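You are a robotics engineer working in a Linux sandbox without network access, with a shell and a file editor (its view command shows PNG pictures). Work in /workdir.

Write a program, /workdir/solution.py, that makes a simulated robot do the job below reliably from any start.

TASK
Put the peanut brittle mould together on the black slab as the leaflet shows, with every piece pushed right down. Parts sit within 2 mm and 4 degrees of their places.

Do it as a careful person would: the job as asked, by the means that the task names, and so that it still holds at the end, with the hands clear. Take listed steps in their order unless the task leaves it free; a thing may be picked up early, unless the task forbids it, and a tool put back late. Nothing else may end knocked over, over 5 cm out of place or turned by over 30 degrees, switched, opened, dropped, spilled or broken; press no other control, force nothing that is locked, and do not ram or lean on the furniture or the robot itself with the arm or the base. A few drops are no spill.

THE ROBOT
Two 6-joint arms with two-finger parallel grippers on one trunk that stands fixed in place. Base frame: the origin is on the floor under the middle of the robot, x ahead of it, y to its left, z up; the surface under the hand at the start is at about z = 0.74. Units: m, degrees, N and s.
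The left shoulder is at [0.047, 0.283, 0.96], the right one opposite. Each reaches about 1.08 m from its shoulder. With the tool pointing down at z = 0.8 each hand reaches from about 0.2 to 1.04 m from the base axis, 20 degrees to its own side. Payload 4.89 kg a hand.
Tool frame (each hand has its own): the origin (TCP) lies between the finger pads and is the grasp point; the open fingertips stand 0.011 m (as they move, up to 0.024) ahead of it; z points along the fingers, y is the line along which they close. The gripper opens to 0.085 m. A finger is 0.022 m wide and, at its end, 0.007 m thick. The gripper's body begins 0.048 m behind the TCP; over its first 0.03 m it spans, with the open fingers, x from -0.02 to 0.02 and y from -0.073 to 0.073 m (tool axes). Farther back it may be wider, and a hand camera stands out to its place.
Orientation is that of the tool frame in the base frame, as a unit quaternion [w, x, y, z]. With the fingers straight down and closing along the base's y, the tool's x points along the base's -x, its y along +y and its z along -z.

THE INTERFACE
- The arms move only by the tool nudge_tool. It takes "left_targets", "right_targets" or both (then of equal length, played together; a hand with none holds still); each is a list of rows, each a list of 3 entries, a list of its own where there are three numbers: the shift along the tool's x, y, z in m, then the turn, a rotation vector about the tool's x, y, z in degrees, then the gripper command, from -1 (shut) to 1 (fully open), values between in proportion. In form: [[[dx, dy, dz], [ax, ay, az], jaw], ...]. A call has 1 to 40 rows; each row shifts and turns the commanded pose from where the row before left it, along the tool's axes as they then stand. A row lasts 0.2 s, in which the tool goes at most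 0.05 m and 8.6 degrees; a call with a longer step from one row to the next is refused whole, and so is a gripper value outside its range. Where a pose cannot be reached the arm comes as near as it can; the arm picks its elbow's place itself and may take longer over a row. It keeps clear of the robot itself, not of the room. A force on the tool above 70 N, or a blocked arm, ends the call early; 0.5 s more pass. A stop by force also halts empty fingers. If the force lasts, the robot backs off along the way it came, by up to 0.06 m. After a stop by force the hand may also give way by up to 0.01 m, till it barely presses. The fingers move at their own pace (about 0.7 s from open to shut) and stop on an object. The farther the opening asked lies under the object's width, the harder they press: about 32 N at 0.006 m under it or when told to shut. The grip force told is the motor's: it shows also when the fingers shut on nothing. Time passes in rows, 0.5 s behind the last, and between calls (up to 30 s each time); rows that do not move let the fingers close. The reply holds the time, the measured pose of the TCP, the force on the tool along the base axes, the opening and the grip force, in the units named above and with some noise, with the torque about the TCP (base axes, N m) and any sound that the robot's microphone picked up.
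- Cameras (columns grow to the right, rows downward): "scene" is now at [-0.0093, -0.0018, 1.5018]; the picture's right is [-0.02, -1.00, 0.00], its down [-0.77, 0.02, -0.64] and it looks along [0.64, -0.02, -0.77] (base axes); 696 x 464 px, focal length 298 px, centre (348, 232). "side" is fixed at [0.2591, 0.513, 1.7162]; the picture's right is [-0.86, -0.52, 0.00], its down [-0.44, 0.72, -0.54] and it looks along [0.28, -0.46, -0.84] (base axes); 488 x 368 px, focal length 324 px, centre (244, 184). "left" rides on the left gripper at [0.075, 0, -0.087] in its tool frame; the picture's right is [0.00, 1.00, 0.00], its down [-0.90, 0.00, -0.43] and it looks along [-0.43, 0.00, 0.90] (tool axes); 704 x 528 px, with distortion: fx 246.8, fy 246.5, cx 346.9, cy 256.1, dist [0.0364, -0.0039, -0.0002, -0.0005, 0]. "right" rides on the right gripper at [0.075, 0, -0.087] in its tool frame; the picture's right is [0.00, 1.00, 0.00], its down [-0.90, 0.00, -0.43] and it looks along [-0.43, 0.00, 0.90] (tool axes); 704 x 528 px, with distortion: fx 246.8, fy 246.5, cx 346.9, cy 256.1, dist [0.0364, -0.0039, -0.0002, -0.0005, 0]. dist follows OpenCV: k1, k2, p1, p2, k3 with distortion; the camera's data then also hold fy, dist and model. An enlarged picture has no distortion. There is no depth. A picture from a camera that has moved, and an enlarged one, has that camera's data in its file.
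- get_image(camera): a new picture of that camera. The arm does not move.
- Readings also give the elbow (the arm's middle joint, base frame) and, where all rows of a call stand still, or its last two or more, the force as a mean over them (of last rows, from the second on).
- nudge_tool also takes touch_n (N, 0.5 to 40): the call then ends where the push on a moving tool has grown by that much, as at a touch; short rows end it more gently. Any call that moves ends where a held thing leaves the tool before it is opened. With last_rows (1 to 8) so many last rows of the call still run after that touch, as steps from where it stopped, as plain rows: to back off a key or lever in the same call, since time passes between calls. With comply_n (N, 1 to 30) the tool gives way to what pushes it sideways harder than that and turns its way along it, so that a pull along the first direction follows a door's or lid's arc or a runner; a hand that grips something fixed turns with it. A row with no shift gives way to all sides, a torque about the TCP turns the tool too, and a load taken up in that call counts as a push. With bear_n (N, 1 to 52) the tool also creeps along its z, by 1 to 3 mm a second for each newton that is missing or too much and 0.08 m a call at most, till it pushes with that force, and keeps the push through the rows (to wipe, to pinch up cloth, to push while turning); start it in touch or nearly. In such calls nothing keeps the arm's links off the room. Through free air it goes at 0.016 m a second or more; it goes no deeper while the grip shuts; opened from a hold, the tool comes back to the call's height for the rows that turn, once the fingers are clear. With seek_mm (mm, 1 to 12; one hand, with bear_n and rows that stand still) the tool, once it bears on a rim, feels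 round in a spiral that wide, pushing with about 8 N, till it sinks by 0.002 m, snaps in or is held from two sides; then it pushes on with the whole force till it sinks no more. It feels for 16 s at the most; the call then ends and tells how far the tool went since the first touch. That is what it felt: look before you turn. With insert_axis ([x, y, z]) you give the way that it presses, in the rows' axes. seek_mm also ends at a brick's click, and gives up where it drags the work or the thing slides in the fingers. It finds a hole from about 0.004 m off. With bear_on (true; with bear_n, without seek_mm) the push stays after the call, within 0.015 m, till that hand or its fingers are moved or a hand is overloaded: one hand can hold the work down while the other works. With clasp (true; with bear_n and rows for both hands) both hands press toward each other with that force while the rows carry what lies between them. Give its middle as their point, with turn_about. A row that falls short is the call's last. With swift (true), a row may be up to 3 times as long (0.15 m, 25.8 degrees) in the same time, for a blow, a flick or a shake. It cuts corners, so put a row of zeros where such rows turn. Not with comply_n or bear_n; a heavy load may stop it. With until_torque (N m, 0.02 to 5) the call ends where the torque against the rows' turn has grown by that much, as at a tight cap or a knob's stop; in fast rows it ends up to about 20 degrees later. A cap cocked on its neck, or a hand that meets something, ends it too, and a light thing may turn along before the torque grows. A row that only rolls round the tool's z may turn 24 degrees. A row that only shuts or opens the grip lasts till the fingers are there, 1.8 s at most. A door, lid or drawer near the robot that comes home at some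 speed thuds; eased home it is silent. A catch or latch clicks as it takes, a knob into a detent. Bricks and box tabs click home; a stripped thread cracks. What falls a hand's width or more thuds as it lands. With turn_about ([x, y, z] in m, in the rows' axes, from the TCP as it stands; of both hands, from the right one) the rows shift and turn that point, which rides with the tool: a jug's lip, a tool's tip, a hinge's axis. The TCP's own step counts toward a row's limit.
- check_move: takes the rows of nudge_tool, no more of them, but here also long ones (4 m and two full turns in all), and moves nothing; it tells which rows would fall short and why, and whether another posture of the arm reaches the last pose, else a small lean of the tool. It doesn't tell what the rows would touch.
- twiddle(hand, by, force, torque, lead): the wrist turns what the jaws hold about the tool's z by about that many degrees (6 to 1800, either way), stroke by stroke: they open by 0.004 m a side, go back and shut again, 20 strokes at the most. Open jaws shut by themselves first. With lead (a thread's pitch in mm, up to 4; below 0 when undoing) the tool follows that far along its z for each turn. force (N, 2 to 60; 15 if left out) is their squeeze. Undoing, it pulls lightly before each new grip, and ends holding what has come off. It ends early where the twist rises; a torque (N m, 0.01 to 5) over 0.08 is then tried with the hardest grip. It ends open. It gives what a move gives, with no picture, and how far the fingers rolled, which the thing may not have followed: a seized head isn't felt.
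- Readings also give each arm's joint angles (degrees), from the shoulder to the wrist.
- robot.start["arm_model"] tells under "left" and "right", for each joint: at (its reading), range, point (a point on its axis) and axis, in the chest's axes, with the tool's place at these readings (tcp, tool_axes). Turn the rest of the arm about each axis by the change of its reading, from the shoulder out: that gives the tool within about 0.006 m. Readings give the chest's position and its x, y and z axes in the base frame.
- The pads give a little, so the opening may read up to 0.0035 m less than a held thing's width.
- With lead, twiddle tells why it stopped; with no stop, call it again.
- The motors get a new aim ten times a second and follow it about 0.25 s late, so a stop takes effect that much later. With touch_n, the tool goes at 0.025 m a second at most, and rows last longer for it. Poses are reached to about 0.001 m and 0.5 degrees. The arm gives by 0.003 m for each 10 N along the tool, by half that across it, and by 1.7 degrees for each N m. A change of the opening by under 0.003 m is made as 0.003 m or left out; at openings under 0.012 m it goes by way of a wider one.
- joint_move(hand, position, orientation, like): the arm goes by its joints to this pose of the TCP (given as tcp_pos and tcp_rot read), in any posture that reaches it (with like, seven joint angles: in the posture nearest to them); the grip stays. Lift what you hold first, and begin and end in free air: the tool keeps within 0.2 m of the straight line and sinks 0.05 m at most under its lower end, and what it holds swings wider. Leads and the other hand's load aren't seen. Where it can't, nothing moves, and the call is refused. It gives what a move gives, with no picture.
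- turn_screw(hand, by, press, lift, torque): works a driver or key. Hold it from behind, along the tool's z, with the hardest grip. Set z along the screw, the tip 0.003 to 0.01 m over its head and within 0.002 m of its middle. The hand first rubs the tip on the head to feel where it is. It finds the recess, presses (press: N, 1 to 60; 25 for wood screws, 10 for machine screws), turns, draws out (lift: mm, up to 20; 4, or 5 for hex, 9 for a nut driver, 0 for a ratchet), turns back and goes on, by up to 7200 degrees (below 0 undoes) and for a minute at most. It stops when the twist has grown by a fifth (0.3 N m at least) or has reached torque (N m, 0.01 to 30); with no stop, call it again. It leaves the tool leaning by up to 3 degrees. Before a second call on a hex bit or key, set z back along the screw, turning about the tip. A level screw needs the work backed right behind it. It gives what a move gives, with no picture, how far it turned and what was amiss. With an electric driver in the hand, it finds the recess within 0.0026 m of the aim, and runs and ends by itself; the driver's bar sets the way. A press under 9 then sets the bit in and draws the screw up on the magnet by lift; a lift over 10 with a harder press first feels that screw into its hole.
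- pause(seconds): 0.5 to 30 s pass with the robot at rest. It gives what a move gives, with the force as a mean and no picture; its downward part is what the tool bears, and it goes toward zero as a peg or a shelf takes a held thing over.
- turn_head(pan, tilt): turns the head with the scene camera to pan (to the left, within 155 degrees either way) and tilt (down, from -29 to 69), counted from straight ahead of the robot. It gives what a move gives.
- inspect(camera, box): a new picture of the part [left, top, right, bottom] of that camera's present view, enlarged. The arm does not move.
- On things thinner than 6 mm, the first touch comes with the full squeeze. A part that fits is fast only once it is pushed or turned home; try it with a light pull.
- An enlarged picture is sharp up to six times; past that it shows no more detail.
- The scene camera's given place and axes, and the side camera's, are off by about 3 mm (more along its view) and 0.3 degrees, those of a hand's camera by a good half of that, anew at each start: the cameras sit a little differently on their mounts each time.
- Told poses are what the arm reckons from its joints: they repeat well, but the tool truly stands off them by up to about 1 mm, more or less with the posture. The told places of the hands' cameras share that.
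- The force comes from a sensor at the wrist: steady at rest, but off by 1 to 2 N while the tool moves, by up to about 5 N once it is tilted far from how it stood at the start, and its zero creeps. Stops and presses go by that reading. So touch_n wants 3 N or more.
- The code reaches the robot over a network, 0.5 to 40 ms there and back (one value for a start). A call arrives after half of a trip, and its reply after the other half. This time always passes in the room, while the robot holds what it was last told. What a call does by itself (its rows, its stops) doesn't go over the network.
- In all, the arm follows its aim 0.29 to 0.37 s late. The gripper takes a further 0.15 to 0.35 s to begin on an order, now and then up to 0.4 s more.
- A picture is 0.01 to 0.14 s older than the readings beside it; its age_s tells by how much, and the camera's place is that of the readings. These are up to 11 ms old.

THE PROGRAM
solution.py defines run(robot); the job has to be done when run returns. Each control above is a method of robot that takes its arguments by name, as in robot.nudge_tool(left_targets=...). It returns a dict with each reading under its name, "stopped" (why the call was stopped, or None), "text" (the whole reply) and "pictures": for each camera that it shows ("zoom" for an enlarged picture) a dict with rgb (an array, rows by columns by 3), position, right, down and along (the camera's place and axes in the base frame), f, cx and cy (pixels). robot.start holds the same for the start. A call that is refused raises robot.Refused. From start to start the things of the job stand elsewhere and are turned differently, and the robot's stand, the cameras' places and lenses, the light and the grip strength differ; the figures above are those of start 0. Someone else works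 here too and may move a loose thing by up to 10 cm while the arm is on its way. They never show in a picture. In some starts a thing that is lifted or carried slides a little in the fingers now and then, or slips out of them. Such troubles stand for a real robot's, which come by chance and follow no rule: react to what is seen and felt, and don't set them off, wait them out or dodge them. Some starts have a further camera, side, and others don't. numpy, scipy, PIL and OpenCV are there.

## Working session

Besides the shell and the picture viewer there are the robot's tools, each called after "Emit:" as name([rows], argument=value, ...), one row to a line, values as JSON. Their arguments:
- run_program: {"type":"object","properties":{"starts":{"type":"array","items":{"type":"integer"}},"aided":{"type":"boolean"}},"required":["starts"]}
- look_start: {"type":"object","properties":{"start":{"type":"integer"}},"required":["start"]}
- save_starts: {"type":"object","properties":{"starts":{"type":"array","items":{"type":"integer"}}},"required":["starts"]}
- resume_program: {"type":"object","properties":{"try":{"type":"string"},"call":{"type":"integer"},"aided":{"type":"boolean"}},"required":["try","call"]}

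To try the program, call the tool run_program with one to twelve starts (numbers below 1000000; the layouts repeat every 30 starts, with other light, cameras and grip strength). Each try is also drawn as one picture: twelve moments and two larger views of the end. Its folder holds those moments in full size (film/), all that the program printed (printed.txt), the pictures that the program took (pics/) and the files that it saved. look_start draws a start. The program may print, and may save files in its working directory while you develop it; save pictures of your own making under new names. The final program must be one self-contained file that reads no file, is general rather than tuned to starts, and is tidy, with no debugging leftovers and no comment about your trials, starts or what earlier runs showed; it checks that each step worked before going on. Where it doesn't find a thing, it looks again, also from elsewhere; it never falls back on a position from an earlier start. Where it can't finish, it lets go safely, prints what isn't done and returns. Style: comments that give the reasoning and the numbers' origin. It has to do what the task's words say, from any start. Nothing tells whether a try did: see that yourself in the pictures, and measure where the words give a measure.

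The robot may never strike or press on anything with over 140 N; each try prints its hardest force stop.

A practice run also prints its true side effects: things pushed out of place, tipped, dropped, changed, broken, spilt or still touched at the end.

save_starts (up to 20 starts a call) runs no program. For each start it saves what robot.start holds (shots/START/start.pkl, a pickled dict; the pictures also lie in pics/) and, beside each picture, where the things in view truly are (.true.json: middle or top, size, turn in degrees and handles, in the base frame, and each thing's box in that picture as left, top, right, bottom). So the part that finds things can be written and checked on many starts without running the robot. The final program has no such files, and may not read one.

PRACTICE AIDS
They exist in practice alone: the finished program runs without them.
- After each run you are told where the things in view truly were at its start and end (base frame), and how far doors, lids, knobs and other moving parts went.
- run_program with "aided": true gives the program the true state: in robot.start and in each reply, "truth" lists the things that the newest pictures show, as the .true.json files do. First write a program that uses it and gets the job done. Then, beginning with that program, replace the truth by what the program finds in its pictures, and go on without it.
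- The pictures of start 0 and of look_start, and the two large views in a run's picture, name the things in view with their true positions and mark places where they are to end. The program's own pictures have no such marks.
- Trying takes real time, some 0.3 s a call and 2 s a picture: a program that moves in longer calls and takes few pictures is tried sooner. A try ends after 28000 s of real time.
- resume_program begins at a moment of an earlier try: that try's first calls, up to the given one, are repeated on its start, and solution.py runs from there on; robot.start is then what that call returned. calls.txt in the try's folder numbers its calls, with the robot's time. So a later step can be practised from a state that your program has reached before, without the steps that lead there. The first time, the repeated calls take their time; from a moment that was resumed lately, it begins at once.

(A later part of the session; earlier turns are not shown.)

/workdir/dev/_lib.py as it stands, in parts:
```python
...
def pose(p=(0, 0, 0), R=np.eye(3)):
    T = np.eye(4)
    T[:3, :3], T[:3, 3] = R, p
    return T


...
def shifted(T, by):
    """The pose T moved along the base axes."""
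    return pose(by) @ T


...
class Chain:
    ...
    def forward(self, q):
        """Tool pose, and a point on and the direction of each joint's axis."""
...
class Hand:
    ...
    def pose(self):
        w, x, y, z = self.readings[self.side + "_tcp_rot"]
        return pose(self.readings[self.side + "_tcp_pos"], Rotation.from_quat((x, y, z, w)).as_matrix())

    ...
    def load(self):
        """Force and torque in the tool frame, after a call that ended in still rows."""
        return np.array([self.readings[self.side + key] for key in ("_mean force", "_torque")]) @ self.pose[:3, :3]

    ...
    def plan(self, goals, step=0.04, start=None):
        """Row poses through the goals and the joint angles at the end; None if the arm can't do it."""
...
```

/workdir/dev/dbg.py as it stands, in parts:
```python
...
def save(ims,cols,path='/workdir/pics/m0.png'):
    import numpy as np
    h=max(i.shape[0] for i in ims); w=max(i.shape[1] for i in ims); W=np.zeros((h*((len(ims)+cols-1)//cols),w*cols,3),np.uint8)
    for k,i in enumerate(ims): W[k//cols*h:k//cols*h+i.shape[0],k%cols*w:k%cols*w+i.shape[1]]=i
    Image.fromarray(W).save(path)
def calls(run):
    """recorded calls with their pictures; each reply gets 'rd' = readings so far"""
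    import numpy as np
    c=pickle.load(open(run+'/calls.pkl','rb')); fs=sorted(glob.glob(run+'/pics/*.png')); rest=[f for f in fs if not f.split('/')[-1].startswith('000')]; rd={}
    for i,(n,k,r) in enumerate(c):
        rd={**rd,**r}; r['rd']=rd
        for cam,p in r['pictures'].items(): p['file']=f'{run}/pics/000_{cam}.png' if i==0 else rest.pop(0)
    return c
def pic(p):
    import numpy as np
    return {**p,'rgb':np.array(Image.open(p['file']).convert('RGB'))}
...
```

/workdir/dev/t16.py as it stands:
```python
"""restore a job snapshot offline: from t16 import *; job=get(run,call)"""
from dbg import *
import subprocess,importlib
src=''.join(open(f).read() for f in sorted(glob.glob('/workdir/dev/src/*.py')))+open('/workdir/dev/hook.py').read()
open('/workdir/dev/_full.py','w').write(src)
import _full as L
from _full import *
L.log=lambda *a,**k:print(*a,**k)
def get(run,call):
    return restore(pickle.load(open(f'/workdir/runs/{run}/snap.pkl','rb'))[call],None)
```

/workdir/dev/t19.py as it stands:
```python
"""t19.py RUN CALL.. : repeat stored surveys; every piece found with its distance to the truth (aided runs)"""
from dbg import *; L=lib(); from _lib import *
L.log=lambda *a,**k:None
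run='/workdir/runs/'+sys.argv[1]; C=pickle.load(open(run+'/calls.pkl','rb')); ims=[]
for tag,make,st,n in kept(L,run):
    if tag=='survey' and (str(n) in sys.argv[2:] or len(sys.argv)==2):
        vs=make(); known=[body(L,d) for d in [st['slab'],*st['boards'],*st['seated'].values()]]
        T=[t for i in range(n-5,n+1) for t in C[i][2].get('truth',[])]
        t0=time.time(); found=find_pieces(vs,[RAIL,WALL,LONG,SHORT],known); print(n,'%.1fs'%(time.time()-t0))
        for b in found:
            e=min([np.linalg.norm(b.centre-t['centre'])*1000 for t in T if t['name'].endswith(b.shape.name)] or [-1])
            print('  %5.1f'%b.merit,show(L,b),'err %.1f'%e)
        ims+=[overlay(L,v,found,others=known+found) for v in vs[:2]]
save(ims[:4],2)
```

View /workdir/pics/m0.png

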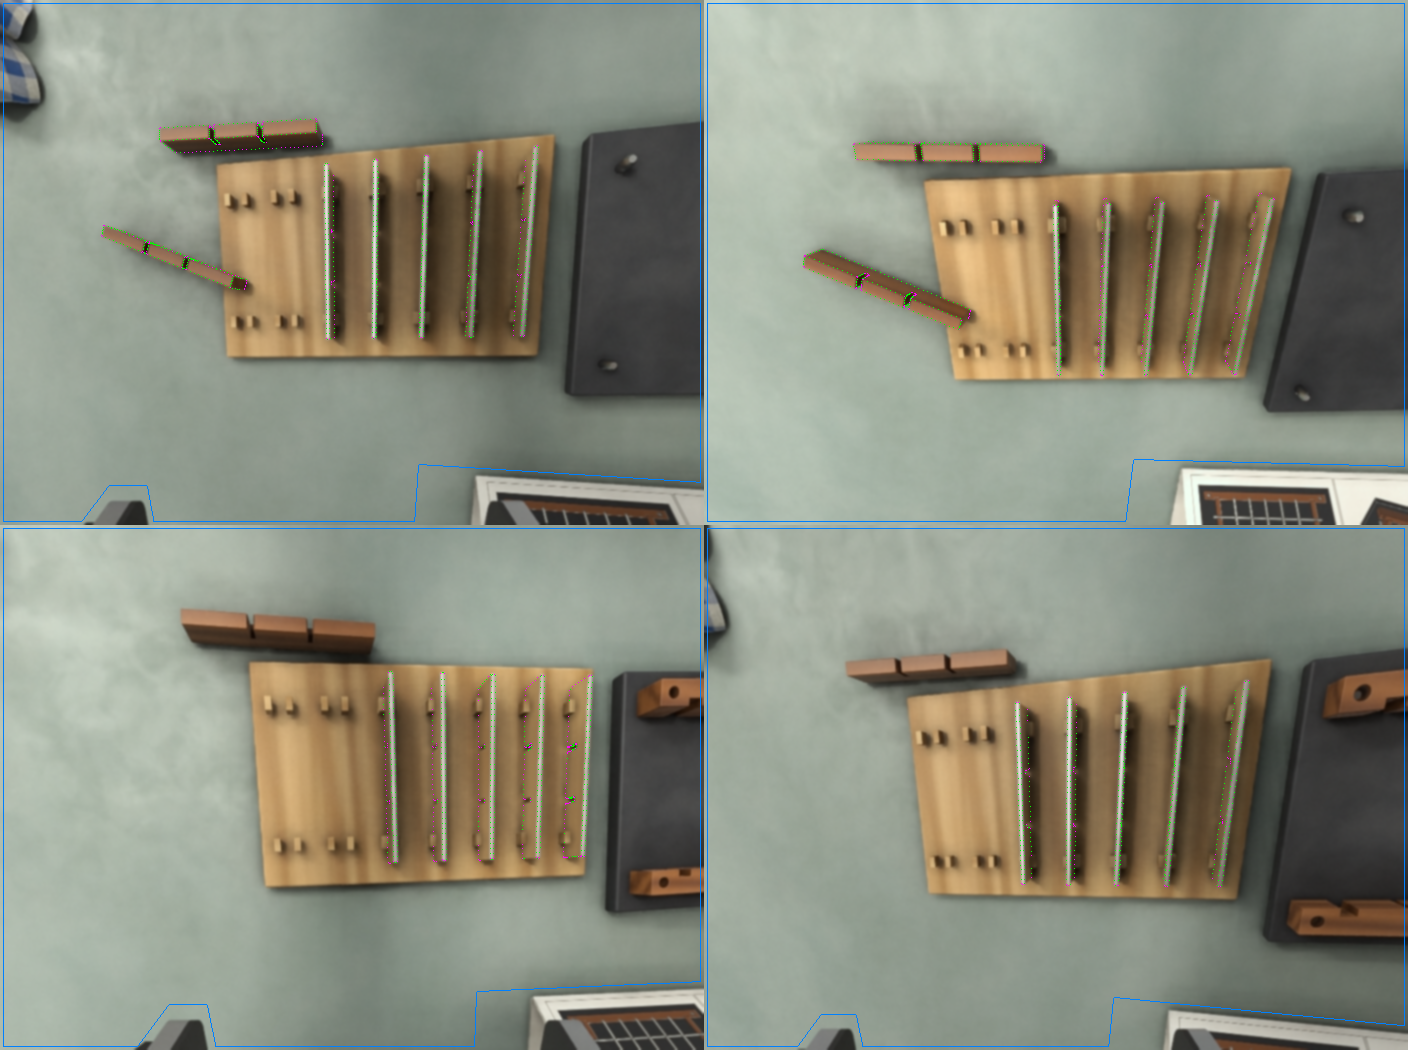

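```bash
cd /workdir/dev; cut -c1-170 ../runs/041_start14/log.txt | awk -F'[][]' '$2<25 || $2>46'; cat > /tmp/a.py <<'E'
from t16 import *
j=get('041_start14',68); h=j.left
print(h.pose.round(3),h.joints,h.y_limit,h.chain.low,h.chain.high)
T,p,a=h.chain.forward(h.joints); print(p.round(3))
for d in ([0,0,.08],[0,-.01,.08],[0,-.02,.08],[0,0,.02]):
    print(d,bool(h.plan([shifted(h.pose,d)],.012)))
j=get('041_start7',488); h=j.left
print(h.pose.round(3),h.joints,h.y_limit)
E
python3 /tmp/a.py 2>&1 || (cp /tmp/a.py ./a_tmp.py; python3 a_tmp.py)
```

```text
[1] camera left [ 0.9  0.5 -0.8] [0.85 0.87]
[2] camera right [-0.1 -0.8 -2.1] [0.87 0.89]
[5] slab slab          [644.2  83.5 749. ] yaw  -97.93 pitch  0.00 roll  -0.00 [0.82 0.51]
[7] room 0.231 0.598
[10] slab slab          [645.4  82.7 749. ] yaw  -97.95 pitch  0.00 roll  -0.00 [0.87 0.82]
[16] board rail board    [ 690.6 -253.9  745. ] yaw -179.70 pitch  0.00 roll  -0.00 [0.37 0.33]
[16] board divider board [ 675.5 -244.   745. ] yaw  -89.75 pitch -0.00 roll   0.00 [0.7  0.84]
[16]    found end wall      [ 777.9 -329.3  755. ] yaw  -82.71 pitch -0.45 roll   1.23 8.4
[16]    found end wall      [ 634.8 -419.6  744.4] yaw   17.70 pitch  0.20 roll  89.59 7.3
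[16]    found short divider [ 675.8 -280.3  763.6] yaw -179.67 pitch  0.08 roll   0.78 6.2
[16]    found short divider [ 675.6 -240.9  763.7] yaw    0.26 pitch  0.03 roll   0.72 5.8
[16]    found short divider [ 675.  -162.4  763.9] yaw    0.33 pitch  0.14 roll   2.67 5.7
[16]    found short divider [ 675.3 -201.9  763.9] yaw    0.28 pitch  0.35 roll   0.66 5.6
[16]    found short divider [ 675.  -124.   763.9] yaw    0.25 pitch  0.26 roll   0.81 4.0
[23] board rail board    [690.9 387.6 745. ] yaw  -82.67 pitch -0.00 roll  -0.00 [0.83 0.85]
[23]    found rail          [710.1 519.9 749.6] yaw    1.32 pitch  0.12 roll -88.83 11.1
[23]    found rail          [688.9 405.4 763.1] yaw    7.32 pitch -0.07 roll  -0.49 10.6
[23]    found long divider  [701.  314.2 762.8] yaw    7.32 pitch -0.12 roll  -0.55 8.6
[23]    found long divider  [695.1 357.5 762.3] yaw    7.24 pitch -0.27 roll  -1.24 6.8
[23] choose left rail          [688.9 405.4 763.1] yaw    7.32 pitch -0.07 roll  -0.49 cost 33.6 hold [ 0.  0. 19.] [ 0.  0. -1.] 0.036
[48] mould [0.9  0.84] r(0.7 0.0|0.73)
[48]    TRUE [0.645, 0.082] r0(1 -0 0 t0)
[48] choose left rail          [710.1 519.9 749.6] yaw    1.32 pitch  0.12 roll -88.83 cost 39.8 hold [-46. -19.   0.] [0. 1. 0.] 0.044
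[50]    measure [50] rail          [711.2 519.6 750.7] yaw    1.34 pitch -0.46 roll -88.88 moved [ 1.1 -1.1 -0.3] [0.86 0.57 0.95]
[52]    measure [52] rail          [711.2 518.9 751. ] yaw    1.08 pitch -0.38 roll -88.84 moved [-0.  -0.4 -0.7] [0.05 0.   0.  ]
[52] TROUBLE the rail is not where it was
[61]    found rail          [708.  572.4 750.2] yaw  179.67 pitch  0.07 roll -91.60 11.0
[61] choose left rail          [708.  572.4 750.2] yaw  179.67 pitch  0.07 roll -91.60 cost 40.3 hold [ 46. -19.   0.] [0. 1. 0.] 0.044
[63]    measure [63] rail          [709. 573. 750.] yaw  179.72 pitch  0.21 roll -91.57 moved [-1.   0.3 -0.6] [0.89 0.6  0.95]
[65]    measure [65] rail          [709.  572.6 749.7] yaw  179.72 pitch  0.07 roll -91.59 moved [-0.1  0.3  0.3] [0.89 0.48 0.95]
[68]    shut 0.0281 [-0.0459  0.      0.0189]
[68] TROUBLE the left arm cannot reach [0.663 0.572 0.834]
[68] TROUBLE the left arm cannot reach [0.663 0.572 0.834]
[68] TROUBLE the left arm cannot reach [0.663 0.572 0.834]
[68] TROUBLE the left arm cannot reach [0.663 0.572 0.834]
[68] TROUBLE the left arm cannot reach [0.663 0.572 0.834]
[68] TROUBLE the left arm cannot reach [0.663 0.572 0.834]
[68] real 207 cpu 27 sim 142.4
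Traceback (most recent call last):
  File "/tmp/a.py", line 1, in <module>
    from t16 import *
ModuleNotFoundError: No module named 't16'Traceback (most recent call last):
  File "/workdir/dev/a_tmp.py", line 2, in <module>
    j=get('041_start14',68); h=j.left
  File "/workdir/dev/t16.py", line 10, in get
    return restore(pickle.load(open(f'/workdir/runs/{run}/snap.pkl','rb'))[call],None)
                   ~~~~~~~~~~~~~~~~~~~~~~~~~~~~~~~~~~~~~~~~~~~~~~~~~~~~~~~^^^^^^
KeyError: 68
```

View /workdir/runs/041_start14/film.png

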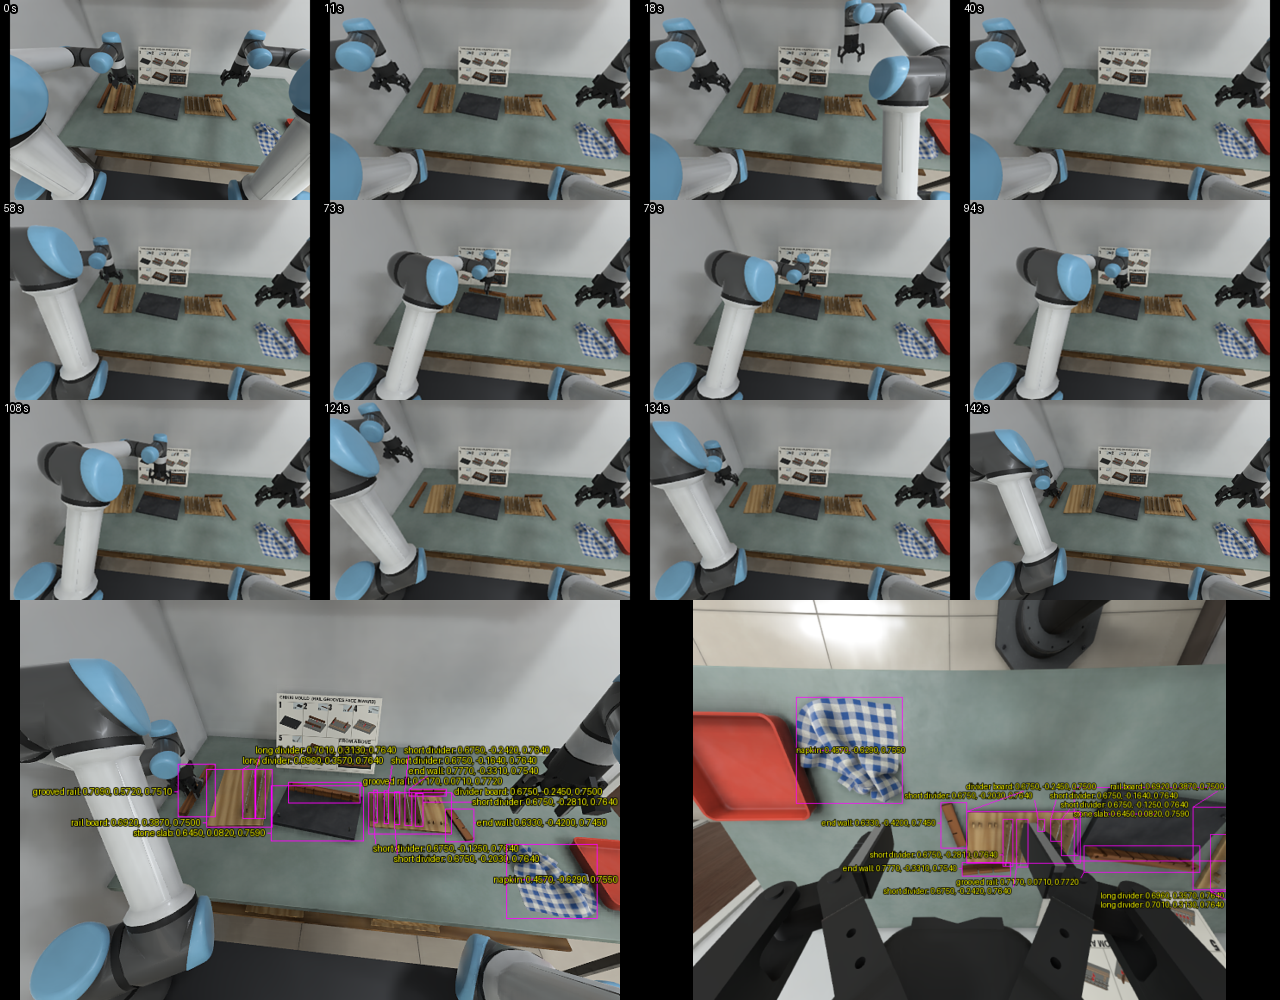

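```bash
cd /workdir/dev; cat > a_tmp.py <<'E'
from t16 import *
j=get('041_start14',67); h=j.left
print(h.pose.round(3),h.joints,h.y_limit,h.chain.low,h.chain.high)
T,p,a=h.chain.forward(h.joints); print(p.round(4))
for d in ([0,0,.08],[0,-.01,.08],[0,-.02,.08],[0,0,.02]):
    print(d,bool(h.plan([shifted(h.pose,d)],.012)))
j=get('041_start7',488); h=j.left
print(h.pose.round(3),h.joints,h.y_limit)
E
python3 a_tmp.py
```

```text
[[-1.    -0.     0.002  0.663]
 [ 0.     1.     0.022  0.572]
 [-0.002  0.022 -1.     0.768]
 [ 0.     0.     0.     1.   ]] [-26.2  35.8 103.2 139.7  91.1 -26.2] 0.6364753704575875 [-170.  -95.    2.  -66. -170. -175.] [170. 112. 164. 273. 170. 175.]
[[0.0596 0.4201 0.9599]
 [0.1206 0.2963 0.9599]
 [0.2858 0.5236 1.3046]
 [0.5164 0.6373 1.0088]
 [0.5726 0.5234 1.0088]
 [0.6625 0.5698 0.91  ]]
[0, 0, 0.08] False
[0, -0.01, 0.08] False
[0, -0.02, 0.08] True
[0, 0, 0.02] False
[[ 0.965  0.184  0.189  0.551]
 [ 0.264 -0.684 -0.68   0.158]
 [ 0.005  0.706 -0.709  0.852]
 [ 0.     0.     0.     1.   ]] [  -4.7   21.9  130.9  163.2   46.1 -165.3] 0.6859571056971839
```

```bash
cd /workdir/dev; cut -c1-170 ../runs/041_start8/log.txt | awk -F'[][]' '$2>=296 && $2<=428' | grep -vE "enter|pressed|landed|pushed|in hand|line up|mould|TRUE"; python3 - <<'E'
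import pickle
c=pickle.load(open('/workdir/runs/041_start8/calls.pkl','rb'))
for i in (303,304,305,311,378,379,380,386,418):
    print(i,c[i][0],c[i][2].get('time_s'),c[i][2].get('right_tcp_pos'),[(t['centre'],t['tilt'],t.get('turn_deg'),t['foot_top_z']) for t in c[i][2].get('truth',[]) if 'short' in t['name'] and t['centre'][1]<-0.07])
print(c[418][2]['truth'][0])
E
python3 t19.py 041_start8 427 434
```

```text
[297]    measure [297] short divider [ 652.4 -153.9  763.8] yaw    0.21 pitch  0.24 roll   2.39 moved [-0.5  0.3  0.1] [0.81 0.28 0.95]
[299]    measure [299] short divider [ 652.6 -154.   763.8] yaw    0.21 pitch  0.18 roll   2.19 moved [ 0.2 -0.1 -0.1] [0.83 0.67 0.95]
[302]    shut 0.0029 [-0.0001 -0.0004  0.0177]
[304]       STOP t 687.4 stopped in row 6 (right hand): the held thing left the tool; the commanded pose is now the measured one
[304] TROUBLE a short divider slipped out of the fingers
[313]    found short divider [ 646.4 -133.4  757.4] yaw    0.34 pitch  0.27 roll -65.16 5.6
[313] choose right short divider [ 652.4 -192.4  764.8] yaw    0.21 pitch  0.10 roll  -0.48 cost 33.3 hold [ 0.  0. 19.] [ 0.  0. -1.] 0.019
[315]    measure [315] short divider [ 652.5 -192.5  764.5] yaw    0.13 pitch -0.30 roll  -0.48 moved [ 0.1 -0.1 -0.3] [0.84 0.3  0.95]
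[317]    measure [317] short divider [ 652.8 -192.7  764.5] yaw    0.10 pitch -0.35 roll  -0.69 moved [ 0.3 -0.2 -0. ] [0.84 0.54 0.95]
[320]    shut 0.0029 [-0.0006 -0.0004  0.0183]
[342] choose right short divider [ 652.8 -232.8  764. ] yaw    0.08 pitch  0.28 roll   0.19 cost 33.7 hold [ 0.  0. 19.] [ 0.  0. -1.] 0.019
[344]    measure [344] short divider [ 653.9 -230.   763. ] yaw    0.16 pitch  0.08 roll   0.48 moved [ 1.1  2.8 -1. ] [0.88 0.53 0.95]
[346]    measure [346] short divider [ 653.8 -230.   763. ] yaw    0.16 pitch  0.08 roll   0.39 moved [-0.  0. -0.] [0.86 0.64 0.95]
[349]    shut 0.0029 [ 0.0008 -0.      0.0183]
[371] choose right short divider [ 653.1 -272.1  764. ] yaw -179.87 pitch  0.18 roll   1.22 cost 34.1 hold [ 0.  0. 19.] [ 0.  0. -1.] 0.019
[373]    measure [373] short divider [ 652.9 -269.1  764.4] yaw -179.86 pitch  0.39 roll   1.28 moved [ 0.1 -3.   0.4] [0.86 0.47 0.95]
[375]    measure [375] short divider [ 653.  -269.4  764.4] yaw -179.97 pitch  0.45 roll   1.49 moved [-0.1  0.3 -0. ] [0.79 0.52 0.95]
[378]    shut 0.0029 [-0.      0.0007  0.0191]
[379]       STOP t 853.5 stopped in row 7 (right hand): the held thing left the tool; the commanded pose is now the measured one
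[379] TROUBLE a short divider slipped out of the fingers
[388] board divider board [ 652.8 -234.2  745. ] yaw  -89.90 pitch -0.00 roll  -0.00 [0.78 0.81]
[388]    found short divider [ 653.5 -268.7  764.3] yaw -179.88 pitch -0.10 roll  -0.65 5.5
[388] choose right short divider [ 653.5 -268.7  764.3] yaw -179.88 pitch -0.10 roll  -0.65 cost 40.5 hold [ 0. -4. 23.] [ 0.    0.17 -0.98] 0.019
[390]    measure [390] short divider [ 653.6 -268.9  763.8] yaw -179.98 pitch  0.01 roll  -0.54 moved [-0.1  0.2 -0.5] [0.62 0.19 0.95]
[392]    measure [392] short divider [ 653.8 -268.8  763.8] yaw -179.94 pitch  0.05 roll  -0.44 moved [-0.2 -0.1 -0. ] [0.61 0.23 0.95]
[395]    shut 0.0039 [-0.0004 -0.0004  0.0239]
[418] TROUBLE no short divider can be got hold of
[427] TROUBLE no short divider can be got hold of
303 nudge_tool 685.8 [0.6517, -0.1551, 0.8373] [([0.652, -0.155, 0.82], 2, None, [0.806, 0.834]), ([0.653, -0.193, 0.764], 0, None, [0.75, 0.778]), ([0.653, -0.231, 0.764], 3, None, [0.75, 0.778]), ([0.653, -0.27, 0.764], 3, None, [0.75, 0.778])]
304 nudge_tool 687.4 [0.6378, -0.0527, 0.837] [([0.647, -0.134, 0.757], 66, None, [0.749, 0.764]), ([0.653, -0.193, 0.764], 0, None, [0.75, 0.778]), ([0.653, -0.231, 0.764], 3, None, [0.75, 0.778]), ([0.653, -0.27, 0.764], 3, None, [0.75, 0.778])]
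305 nudge_tool 688.9 [0.6377, -0.0522, 0.837] [([0.647, -0.134, 0.757], 66, None, [0.749, 0.764]), ([0.653, -0.193, 0.764], 0, None, [0.75, 0.778]), ([0.653, -0.231, 0.764], 3, None, [0.75, 0.778]), ([0.653, -0.27, 0.764], 3, None, [0.75, 0.778])]
311 inspect None None [([0.647, -0.134, 0.757], 66, None, [0.749, 0.764]), ([0.653, -0.193, 0.764], 0, None, [0.75, 0.778]), ([0.653, -0.231, 0.764], 3, None, [0.75, 0.778]), ([0.653, -0.27, 0.764], 3, None, [0.75, 0.778])]
378 nudge_tool 851.6 [0.6532, -0.2696, 0.7835] [([0.647, -0.134, 0.757], 66, None, [0.749, 0.764]), ([0.653, -0.27, 0.764], 1, None, [0.75, 0.778])]
379 nudge_tool 853.5 [0.6528, -0.2694, 0.8344] [([0.647, -0.134, 0.757], 66, None, [0.749, 0.764]), ([0.654, -0.27, 0.764], 3, None, [0.75, 0.778])]
380 nudge_tool 854.8 [0.6528, -0.2694, 0.8344] [([0.647, -0.134, 0.757], 66, None, [0.749, 0.764]), ([0.654, -0.27, 0.764], 3, None, [0.75, 0.778])]
386 inspect None None [([0.647, -0.134, 0.757], 66, None, [0.749, 0.764]), ([0.654, -0.27, 0.764], 3, None, [0.75, 0.778])]
418 inspect None None [([0.647, -0.134, 0.757], 66, None, [0.749, 0.764])]
{'name': 'stone slab', 'centre': [0.598, 0.092, 0.759], 'size': [0.3, 0.2, 0.038], 'yaw': -90.0, 'tilt': 0, 'foot_top_z': [0.74, 0.778]}
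427 3.1s
434 3.3s
    6.0 short divider [ 646.8 -133.7  756.9] yaw -179.90 pitch  0.02 roll  66.86 err 0.4
```

View /workdir/pics/m0.png

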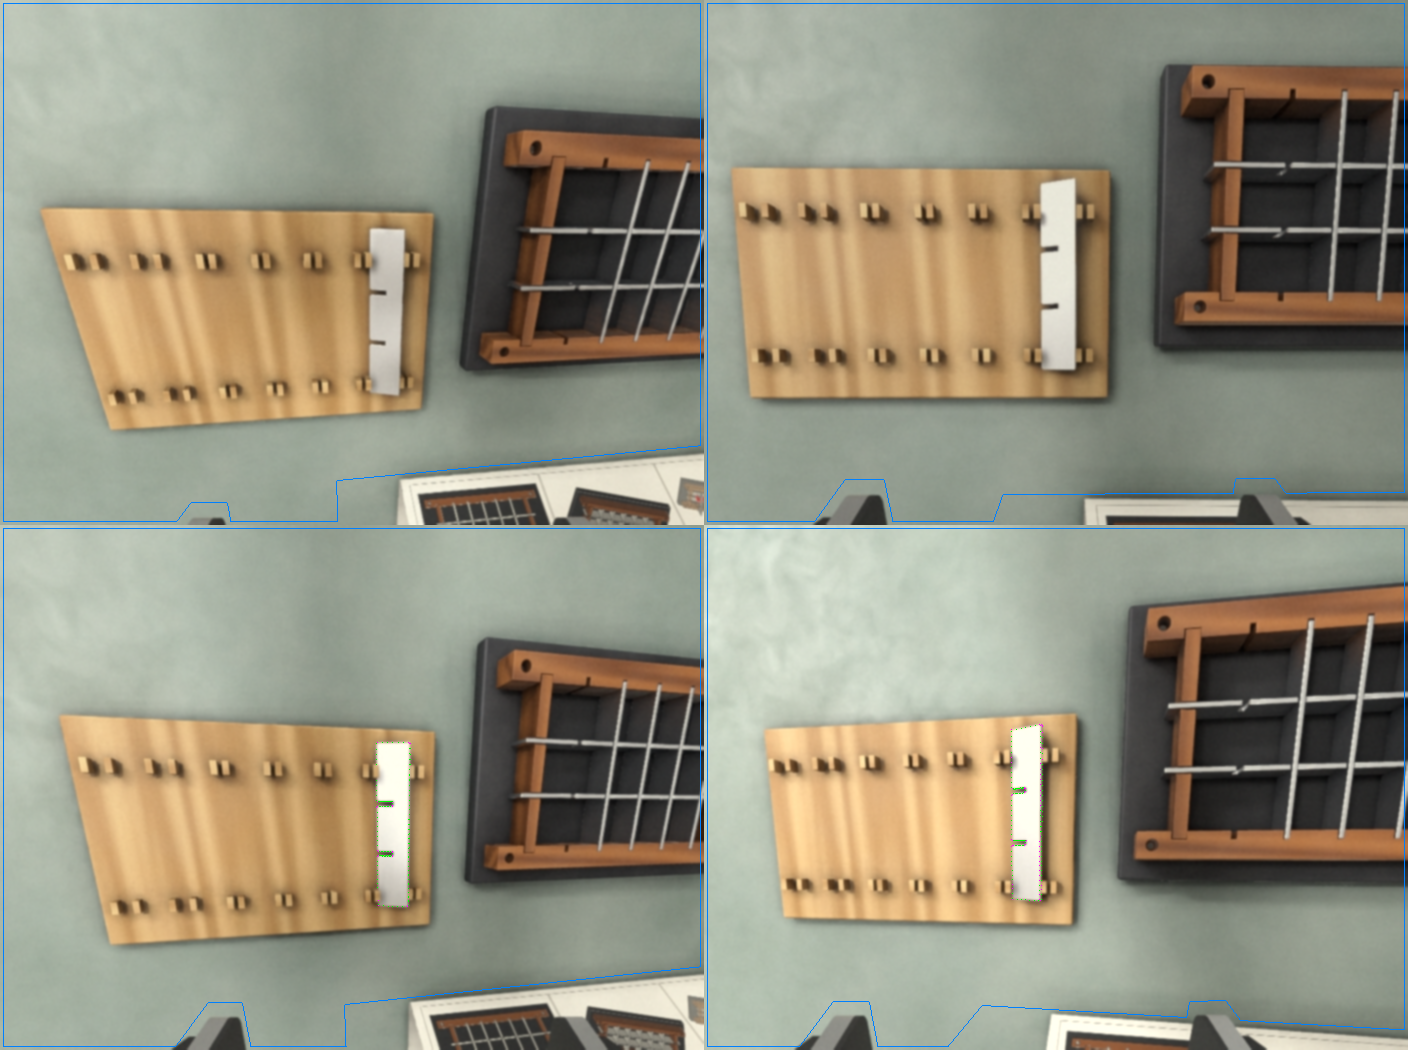

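```bash
cd /workdir/dev; cut -c1-190 ../runs/041_start10/log.txt | awk -F'[][]' '$2>=332 && $2<=470' | grep -vE "enter|landed|pushed"; python3 - <<'E'
import pickle
c=pickle.load(open('/workdir/runs/041_start10/calls.pkl','rb'))
for i in (339,340,341,385,386,387,388,404,405,410,414,423):
    print(i,c[i][0],c[i][2].get('time_s'),c[i][2].get('right_tcp_pos'),[(t['centre'],t['tilt'],t.get('yaw'),t['foot_top_z']) for t in c[i][2].get('truth',[]) if 'short' in t['name'] and (t['tilt']%180>4 or t['centre'][2]>0.775)])
E
cat > a_tmp.py <<'E'
from dbg import *
import numpy as np
c=calls('/workdir/runs/041_start10')
ims=[pic(next(iter(c[i][2]['pictures'].values())))['rgb'] for i in (405,414)]
save(ims,2)
E
python3 a_tmp.py
```

```text
[333]    measure [333] short divider [ 573.5 -183.9  766.3] yaw    0.02 pitch  0.59 roll  -0.20 moved [-0.3  0.4  1. ] [0.78 0.19 0.95]
[335]    measure [335] short divider [ 573.3 -184.4  766.4] yaw   -0.08 pitch  0.60 roll  -0.43 moved [-0.2 -0.5  0.1] [0.78 0.48 0.95]
[338]    shut 0.0028 [ 0.0002 -0.0001  0.0184]
[340]       STOP t 752.8 stopped in row 5 (right hand): the held thing left the tool; the commanded pose is now the measured one
[340] TROUBLE a short divider slipped out of the fingers
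[349]    found short divider [ 576.1 -163.4  758. ] yaw -179.96 pitch -0.00 roll  65.85 5.4
[349] choose right short divider [ 574.1 -222.9  764.1] yaw   -0.01 pitch -0.00 roll  -2.08 cost 33.6 hold [ 0.  0. 19.] [ 0.  0. -1.] 0.019
[351]    measure [351] short divider [ 573.1 -223.7  764.2] yaw   -0.02 pitch -0.16 roll  -2.07 moved [-1.  -0.9  0. ] [0.83 0.22 0.95]
[353]    measure [353] short divider [ 572.8 -223.9  764.3] yaw   -0.07 pitch -0.18 roll  -2.48 moved [-0.3 -0.2  0.1] [0.79 0.68 0.95]
[356]    shut 0.0028 [0.0001 0.0006 0.0194]
[359]    line up: arm [-0.21 -1.22 -0.59] [ 0.05 -0.06 -0.02] met 0.52
[359]       in hand [ 0.27  0.08 -0.32] [ 0.   -0.02  0.05] [0.59 0.52]
[371]    pressed 8 16.2 -0.3
[375]    pressed 8 -0.4 -0.4
[378] mould [0.82 0.82] r(1.0 0.0|0.62) r(0.2 0.0|0.67) e(0.4 0.0|0.46) e(0.2 -0.0|0.63) l(0.9 0.0|0.49) l(0.8 0.0|0.49) s(0.6 0.0|0.55) s(0.2 0.0|0.57) s(0.8 0.0|0.47)
[378]    TRUE [0.597, 0.093] r0(-1 1 0 t0) r1(-0 1 0 t2) e2(0 1 0 t2) e3(-1 -0 0 t1) l4(-1 1 0 t0) l5(-1 1 0 t0) s6(-1 1 0 t1) s7(-1 1 0 t1) s8(-1 1 0 t1)
[378] choose right short divider [ 574.1 -261.1  764.7] yaw    0.02 pitch  0.15 roll  -0.40 cost 33.9 hold [ 0.  0. 19.] [ 0.  0. -1.] 0.019
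[380]    measure [380] short divider [ 573.5 -265.1  763.8] yaw    0.05 pitch  0.26 roll  -0.42 moved [-0.6 -4.1 -0.9] [0.9  0.56 0.95]
[382]    measure [382] short divider [ 573.1 -265.3  763.8] yaw    0.11 pitch  0.23 roll  -0.32 moved [-0.4 -0.1 -0. ] [0.84 0.6  0.95]
[385]    shut 0.0028 [-0.0005  0.0001  0.019 ]
[386]       STOP t 848.9 stopped in row 6 (right hand): the held thing left the tool; the commanded pose is now the measured one
[386] TROUBLE a short divider slipped out of the fingers
[395] board divider board [ 573.5 -228.5  745. ] yaw  -89.90 pitch -0.00 roll  -0.00 [0.78 0.81]
[395]    found short divider [ 573.9 -264.5  764.4] yaw -179.97 pitch  0.12 roll  -0.68 5.3
[395] choose right short divider [ 573.9 -264.5  764.4] yaw -179.97 pitch  0.12 roll  -0.68 cost 40.4 hold [ 0.  4. 23.] [ 0.   -0.17 -0.98] 0.019
[397]    measure [397] short divider [ 573.4 -265.   764.5] yaw -179.92 pitch  0.21 roll  -0.64 moved [0.5 0.5 0.1] [0.64 0.24 0.95]
[399]    measure [399] short divider [ 573.1 -265.   764.4] yaw -179.89 pitch  0.25 roll  -0.59 moved [ 0.4  0.1 -0. ] [0.67 0.25 0.95]
[402]    shut 0.004 [ 0.0002 -0.0008  0.0233]
[405]    line up: arm [-0.41 -0.93 -0.77] [-0.08  0.04  0.01] met 0.06
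[405]       in hand [ 0.01 -0.13  0.51] [-0.    0.04 -0.07] [0.72 0.35]
[405] TROUBLE the short divider or its seat does not show as it should
[410]    set down [-0.   0.  -4.1]
[414] slab slab          [614.3 108.4 749. ] yaw  -87.35 pitch  0.00 roll  -0.00 [0.72 0.24]
[414] TROUBLE the slab is not to be seen
[419]    set down [0.  0.  0.5]
[423] slab slab          [611.4 140.9 749. ] yaw  -87.45 pitch  0.00 roll  -0.00 [0.51 0.2 ]
[423] TROUBLE the slab is not to be seen
[428]    set down [-0.  -0.   0.5]
[432] slab slab          [611.3 141.1 749. ] yaw  -87.29 pitch  0.00 roll  -0.00 [0.5  0.33]
[438] mould [0.42 0.14] r(2.8 0.0|0.24) r(3.0 0.0|0.04) e(0.3 0.0|0.26) e(1.1 0.0|0.06) l(2.5 0.0|0.02) l(0.2 0.0|0.02) s(2.6 -0.0|0.04) s(1.1 0.0|0.26) s(1.3 0.0|0.13)
[438]    TRUE [0.597, 0.093] r0(-1 1 0 t0) r1(-0 1 0 t2) e2(0 1 0 t1) e3(-1 0 0 t1) l4(-1 1 0 t0) l5(-1 1 0 t0) s6(-1 1 0 t1) s6(6 13 31 t66) s7(-1 1 0 t1) s8(-1 1 0 t1)
[441]    pressed 0 9.5 9.5
[444]    pressed 0 9.4 9.4
[447]    pressed 0 9.5 9.3
[451]    pressed 0 8.6 8.4
[454]    pressed 0 9.1 8.9
[457]    pressed 0 9.2 9.1
[461]    pressed 0 9.4 9.4
[464]    pressed 0 9.2 9.3
[467]    pressed 0 9.4 9.3
339 nudge_tool 751.4 [0.5732, -0.1844, 0.8379] [([0.573, -0.184, 0.817], 0, 0.0, [0.803, 0.831])]
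340 nudge_tool 752.8 [0.5847, -0.0959, 0.8379] [([0.575, -0.165, 0.757], 66, 0.0, [0.749, 0.764])]
341 nudge_tool 754.1 [0.5847, -0.0957, 0.8378] [([0.575, -0.165, 0.757], 66, 0.0, [0.749, 0.764])]
385 nudge_tool 847.3 [0.5726, -0.2652, 0.7828] [([0.575, -0.167, 0.757], 66, 0.0, [0.749, 0.764])]
386 nudge_tool 848.9 [0.5729, -0.2652, 0.8235] [([0.575, -0.168, 0.757], 66, 0.0, [0.749, 0.764])]
387 nudge_tool 850.3 [0.573, -0.2653, 0.8234] [([0.575, -0.168, 0.757], 66, 0.0, [0.749, 0.764])]
388 nudge_tool 852.4 [0.5728, -0.2643, 0.8931] [([0.575, -0.168, 0.757], 66, 0.0, [0.749, 0.764])]
404 nudge_tool 884.6 [0.6128, 0.0604, 0.8422] [([0.607, 0.158, 0.803], 66, 3.0, [0.795, 0.81]), ([0.613, 0.061, 0.818], 0, 3.0, [0.804, 0.833])]
405 inspect None None [([0.607, 0.158, 0.803], 66, 3.0, [0.795, 0.81]), ([0.613, 0.061, 0.818], 0, 3.0, [0.804, 0.833])]
410 nudge_tool 900.4 [0.4077, 0.0455, 0.7814] [([0.607, 0.158, 0.803], 66, 3.0, [0.795, 0.81])]
414 inspect None None [([0.607, 0.158, 0.803], 66, 3.0, [0.795, 0.81]), ([0.421, -0.406, 0.832], 0, 0.0, [0.818, 0.846])]
423 inspect None None [([0.607, 0.158, 0.803], 66, 3.0, [0.795, 0.81]), ([0.419, -0.392, 0.835], 0, 0.0, [0.821, 0.849])]
```

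View /workdir/pics/m0.png

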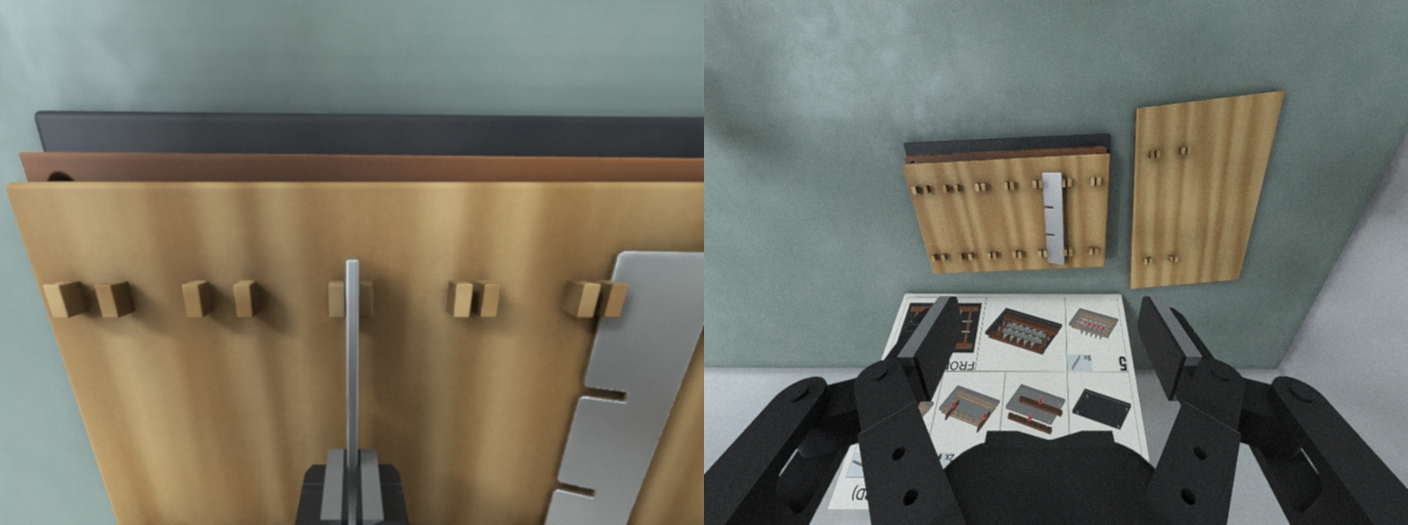

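```bash
cd /workdir/dev; cut -c1-170 ../runs/041_start12/log.txt | awk -F'[][]' '$2>=128 && $2<=175 || $2>=232 && $2<=332' | grep -vE "measure|mould \["
```

```text
[132]    pressed 2 -0.0 -0.1
[137]    TRUE [0.639, 0.132] r0(0 0 0 t0) r1(-0 -0 0 t0) e2(0 -0 0 t0)
[137] choose right end wall      [ 620.2 -380.1  760.4] yaw  -77.42 pitch -5.41 roll   1.42 cost 35.6 hold [ 0.  0. 19.] [ 0.  0. -1.] 0.026
[145]    shut 0.0099 [-0.0009 -0.0005  0.0182]
[148]    line up: arm [-0.7  -0.42  0.15] [-0.01  0.04 -0.01] met 0.73
[148]       in hand [ 0.79 -0.24 -0.28] [ 0.   -0.11  0.  ] [0.38 0.2 ]
[151]    landed [ -3.1   4.5 -25.1] [-0.04  0.12 -0.19] true [1, 58] 
[153] TROUBLE the end wall does not go in
[158]    set down [ -0.1   0.  -11.3]
[162] slab slab          [638.6 133.9 749. ] yaw  -85.37 pitch  0.00 roll  -0.00 [0.81 0.42]
[168]    TRUE [0.639, 0.132] r0(-0 0 0 t0) r1(0 -0 0 t0) e2(0 -0 0 t0)
[171]    line up: arm [-0.4  -0.24  0.44] [-0.02 -0.03 -0.04] met 0.72
[171]       in hand [0.77 0.32 0.06] [-0.    0.01 -0.13] [0.77 0.46]
[173]    landed [ -0.    5.9 -27.8] [-0.13  0.03 -0.02] true [28, 56] 
[234]    TRUE [0.639, 0.132] r0(-0 0 0 t2) r1(0 -0 0 t0) e2(0 -0 0 t0) e3(-1 0 0 t0)
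[234] choose left long divider  [641.7 347.1 762.6] yaw   -4.81 pitch -0.35 roll  -0.57 cost 32.5 hold [-27.   0.  19.] [ 0.  0. -1.] 0.019
[242]    shut 0.0032 [-0.0273 -0.0007  0.0187]
[243] TROUBLE a long divider slipped out of the fingers
[252] board rail board    [647.9 422.4 745. ] yaw  -94.75 pitch  0.00 roll   0.00 [0.82 0.81]
[252]    found long divider  [642.2 348.3 763.8] yaw  175.18 pitch -0.10 roll   0.61 4.8
[252] choose left long divider  [645.3 391.1 763.6] yaw   -4.78 pitch  0.01 roll  -4.16 cost 33.0 hold [-27.   0.  19.] [ 0.  0. -1.] 0.019
[259]    shut 0.0029 [-0.0272  0.      0.0183]
[262]    line up: arm [ 1.02 -0.92 -1.01] [ 0.07 -0.11  0.16] met 0.59
[262]       in hand [1.01 0.28 1.27] [-0.    0.09 -0.13] [0.65 0.2 ]
[264]    landed [  6.4   6.6 -30.3] [ 0.05  0.1  -0.15] true [28, 56] g2:29 
[268]    enter [-0.3 -0.3  1.7] [-0.4  0.6 -0.3] 0.4 true [26, 54] g2:29 
[272]    astride [ -0.5   0.5 -17. ] [0.1, -0.7, -0.3] true [17, 45] g2:29 
[273]    pushed to 4.0 [-1.7, 1.3, 17.9] true [0, 43] g2:29 
[274]    pushed to 4.0 [-1.7, 1.0, 18.3] true [0, 43] g2:29 
[275]    pushed to 4.0 [-1.3, 1.3, 18.4] true [0, 43] g2:29 
[281]    pressed 4 7.6 7.5
[284]    pressed 4 7.5 7.1
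[287]    pressed 4 7.6 7.2
[291]    pressed 4 13.1 12.9
[294]    pressed 4 13.2 12.9
[297]    pressed 4 13.1 12.8
[301]    pressed 4 2.1 1.9
[304]    pressed 4 2.3 2.0
[307]    pressed 4 2.3 2.1
[308] TROUBLE the long divider is not right down
[313] slab slab          [639.9 133.3 749. ] yaw  -85.50 pitch  0.00 roll  -0.00 [0.83 0.75]
[319]    found long divider  [663.7 135.5 779.9] yaw  -84.42 pitch  3.51 roll   3.13 4.3
[319]    TRUE [0.639, 0.132] r0(-0 1 0 t0) r1(0 1 0 t0) e2(0 1 2 t1) e3(-1 1 0 t1) l4(-1 3 7 t5)
[319] choose right long divider  [663.7 135.5 779.9] yaw  -84.42 pitch  3.51 roll   3.13 cost 0.9 hold [-27.   0.  19.] [ 0.  0. -1.] 0.019
[326]    shut 0.0032 [-0.0276  0.0015  0.0192]
[327] TROUBLE the left arm did not get there: None
[332]       STOP t 745.5 stopped in row 5 (left hand): the force on the tool passed its limit at 86 N (the readings are from after the 
[332] TROUBLE the right arm did not get there: stopped in row 5 (left hand): the force on the tool passed its limit at 86 N (the readings are from after the stop) (hand o
```

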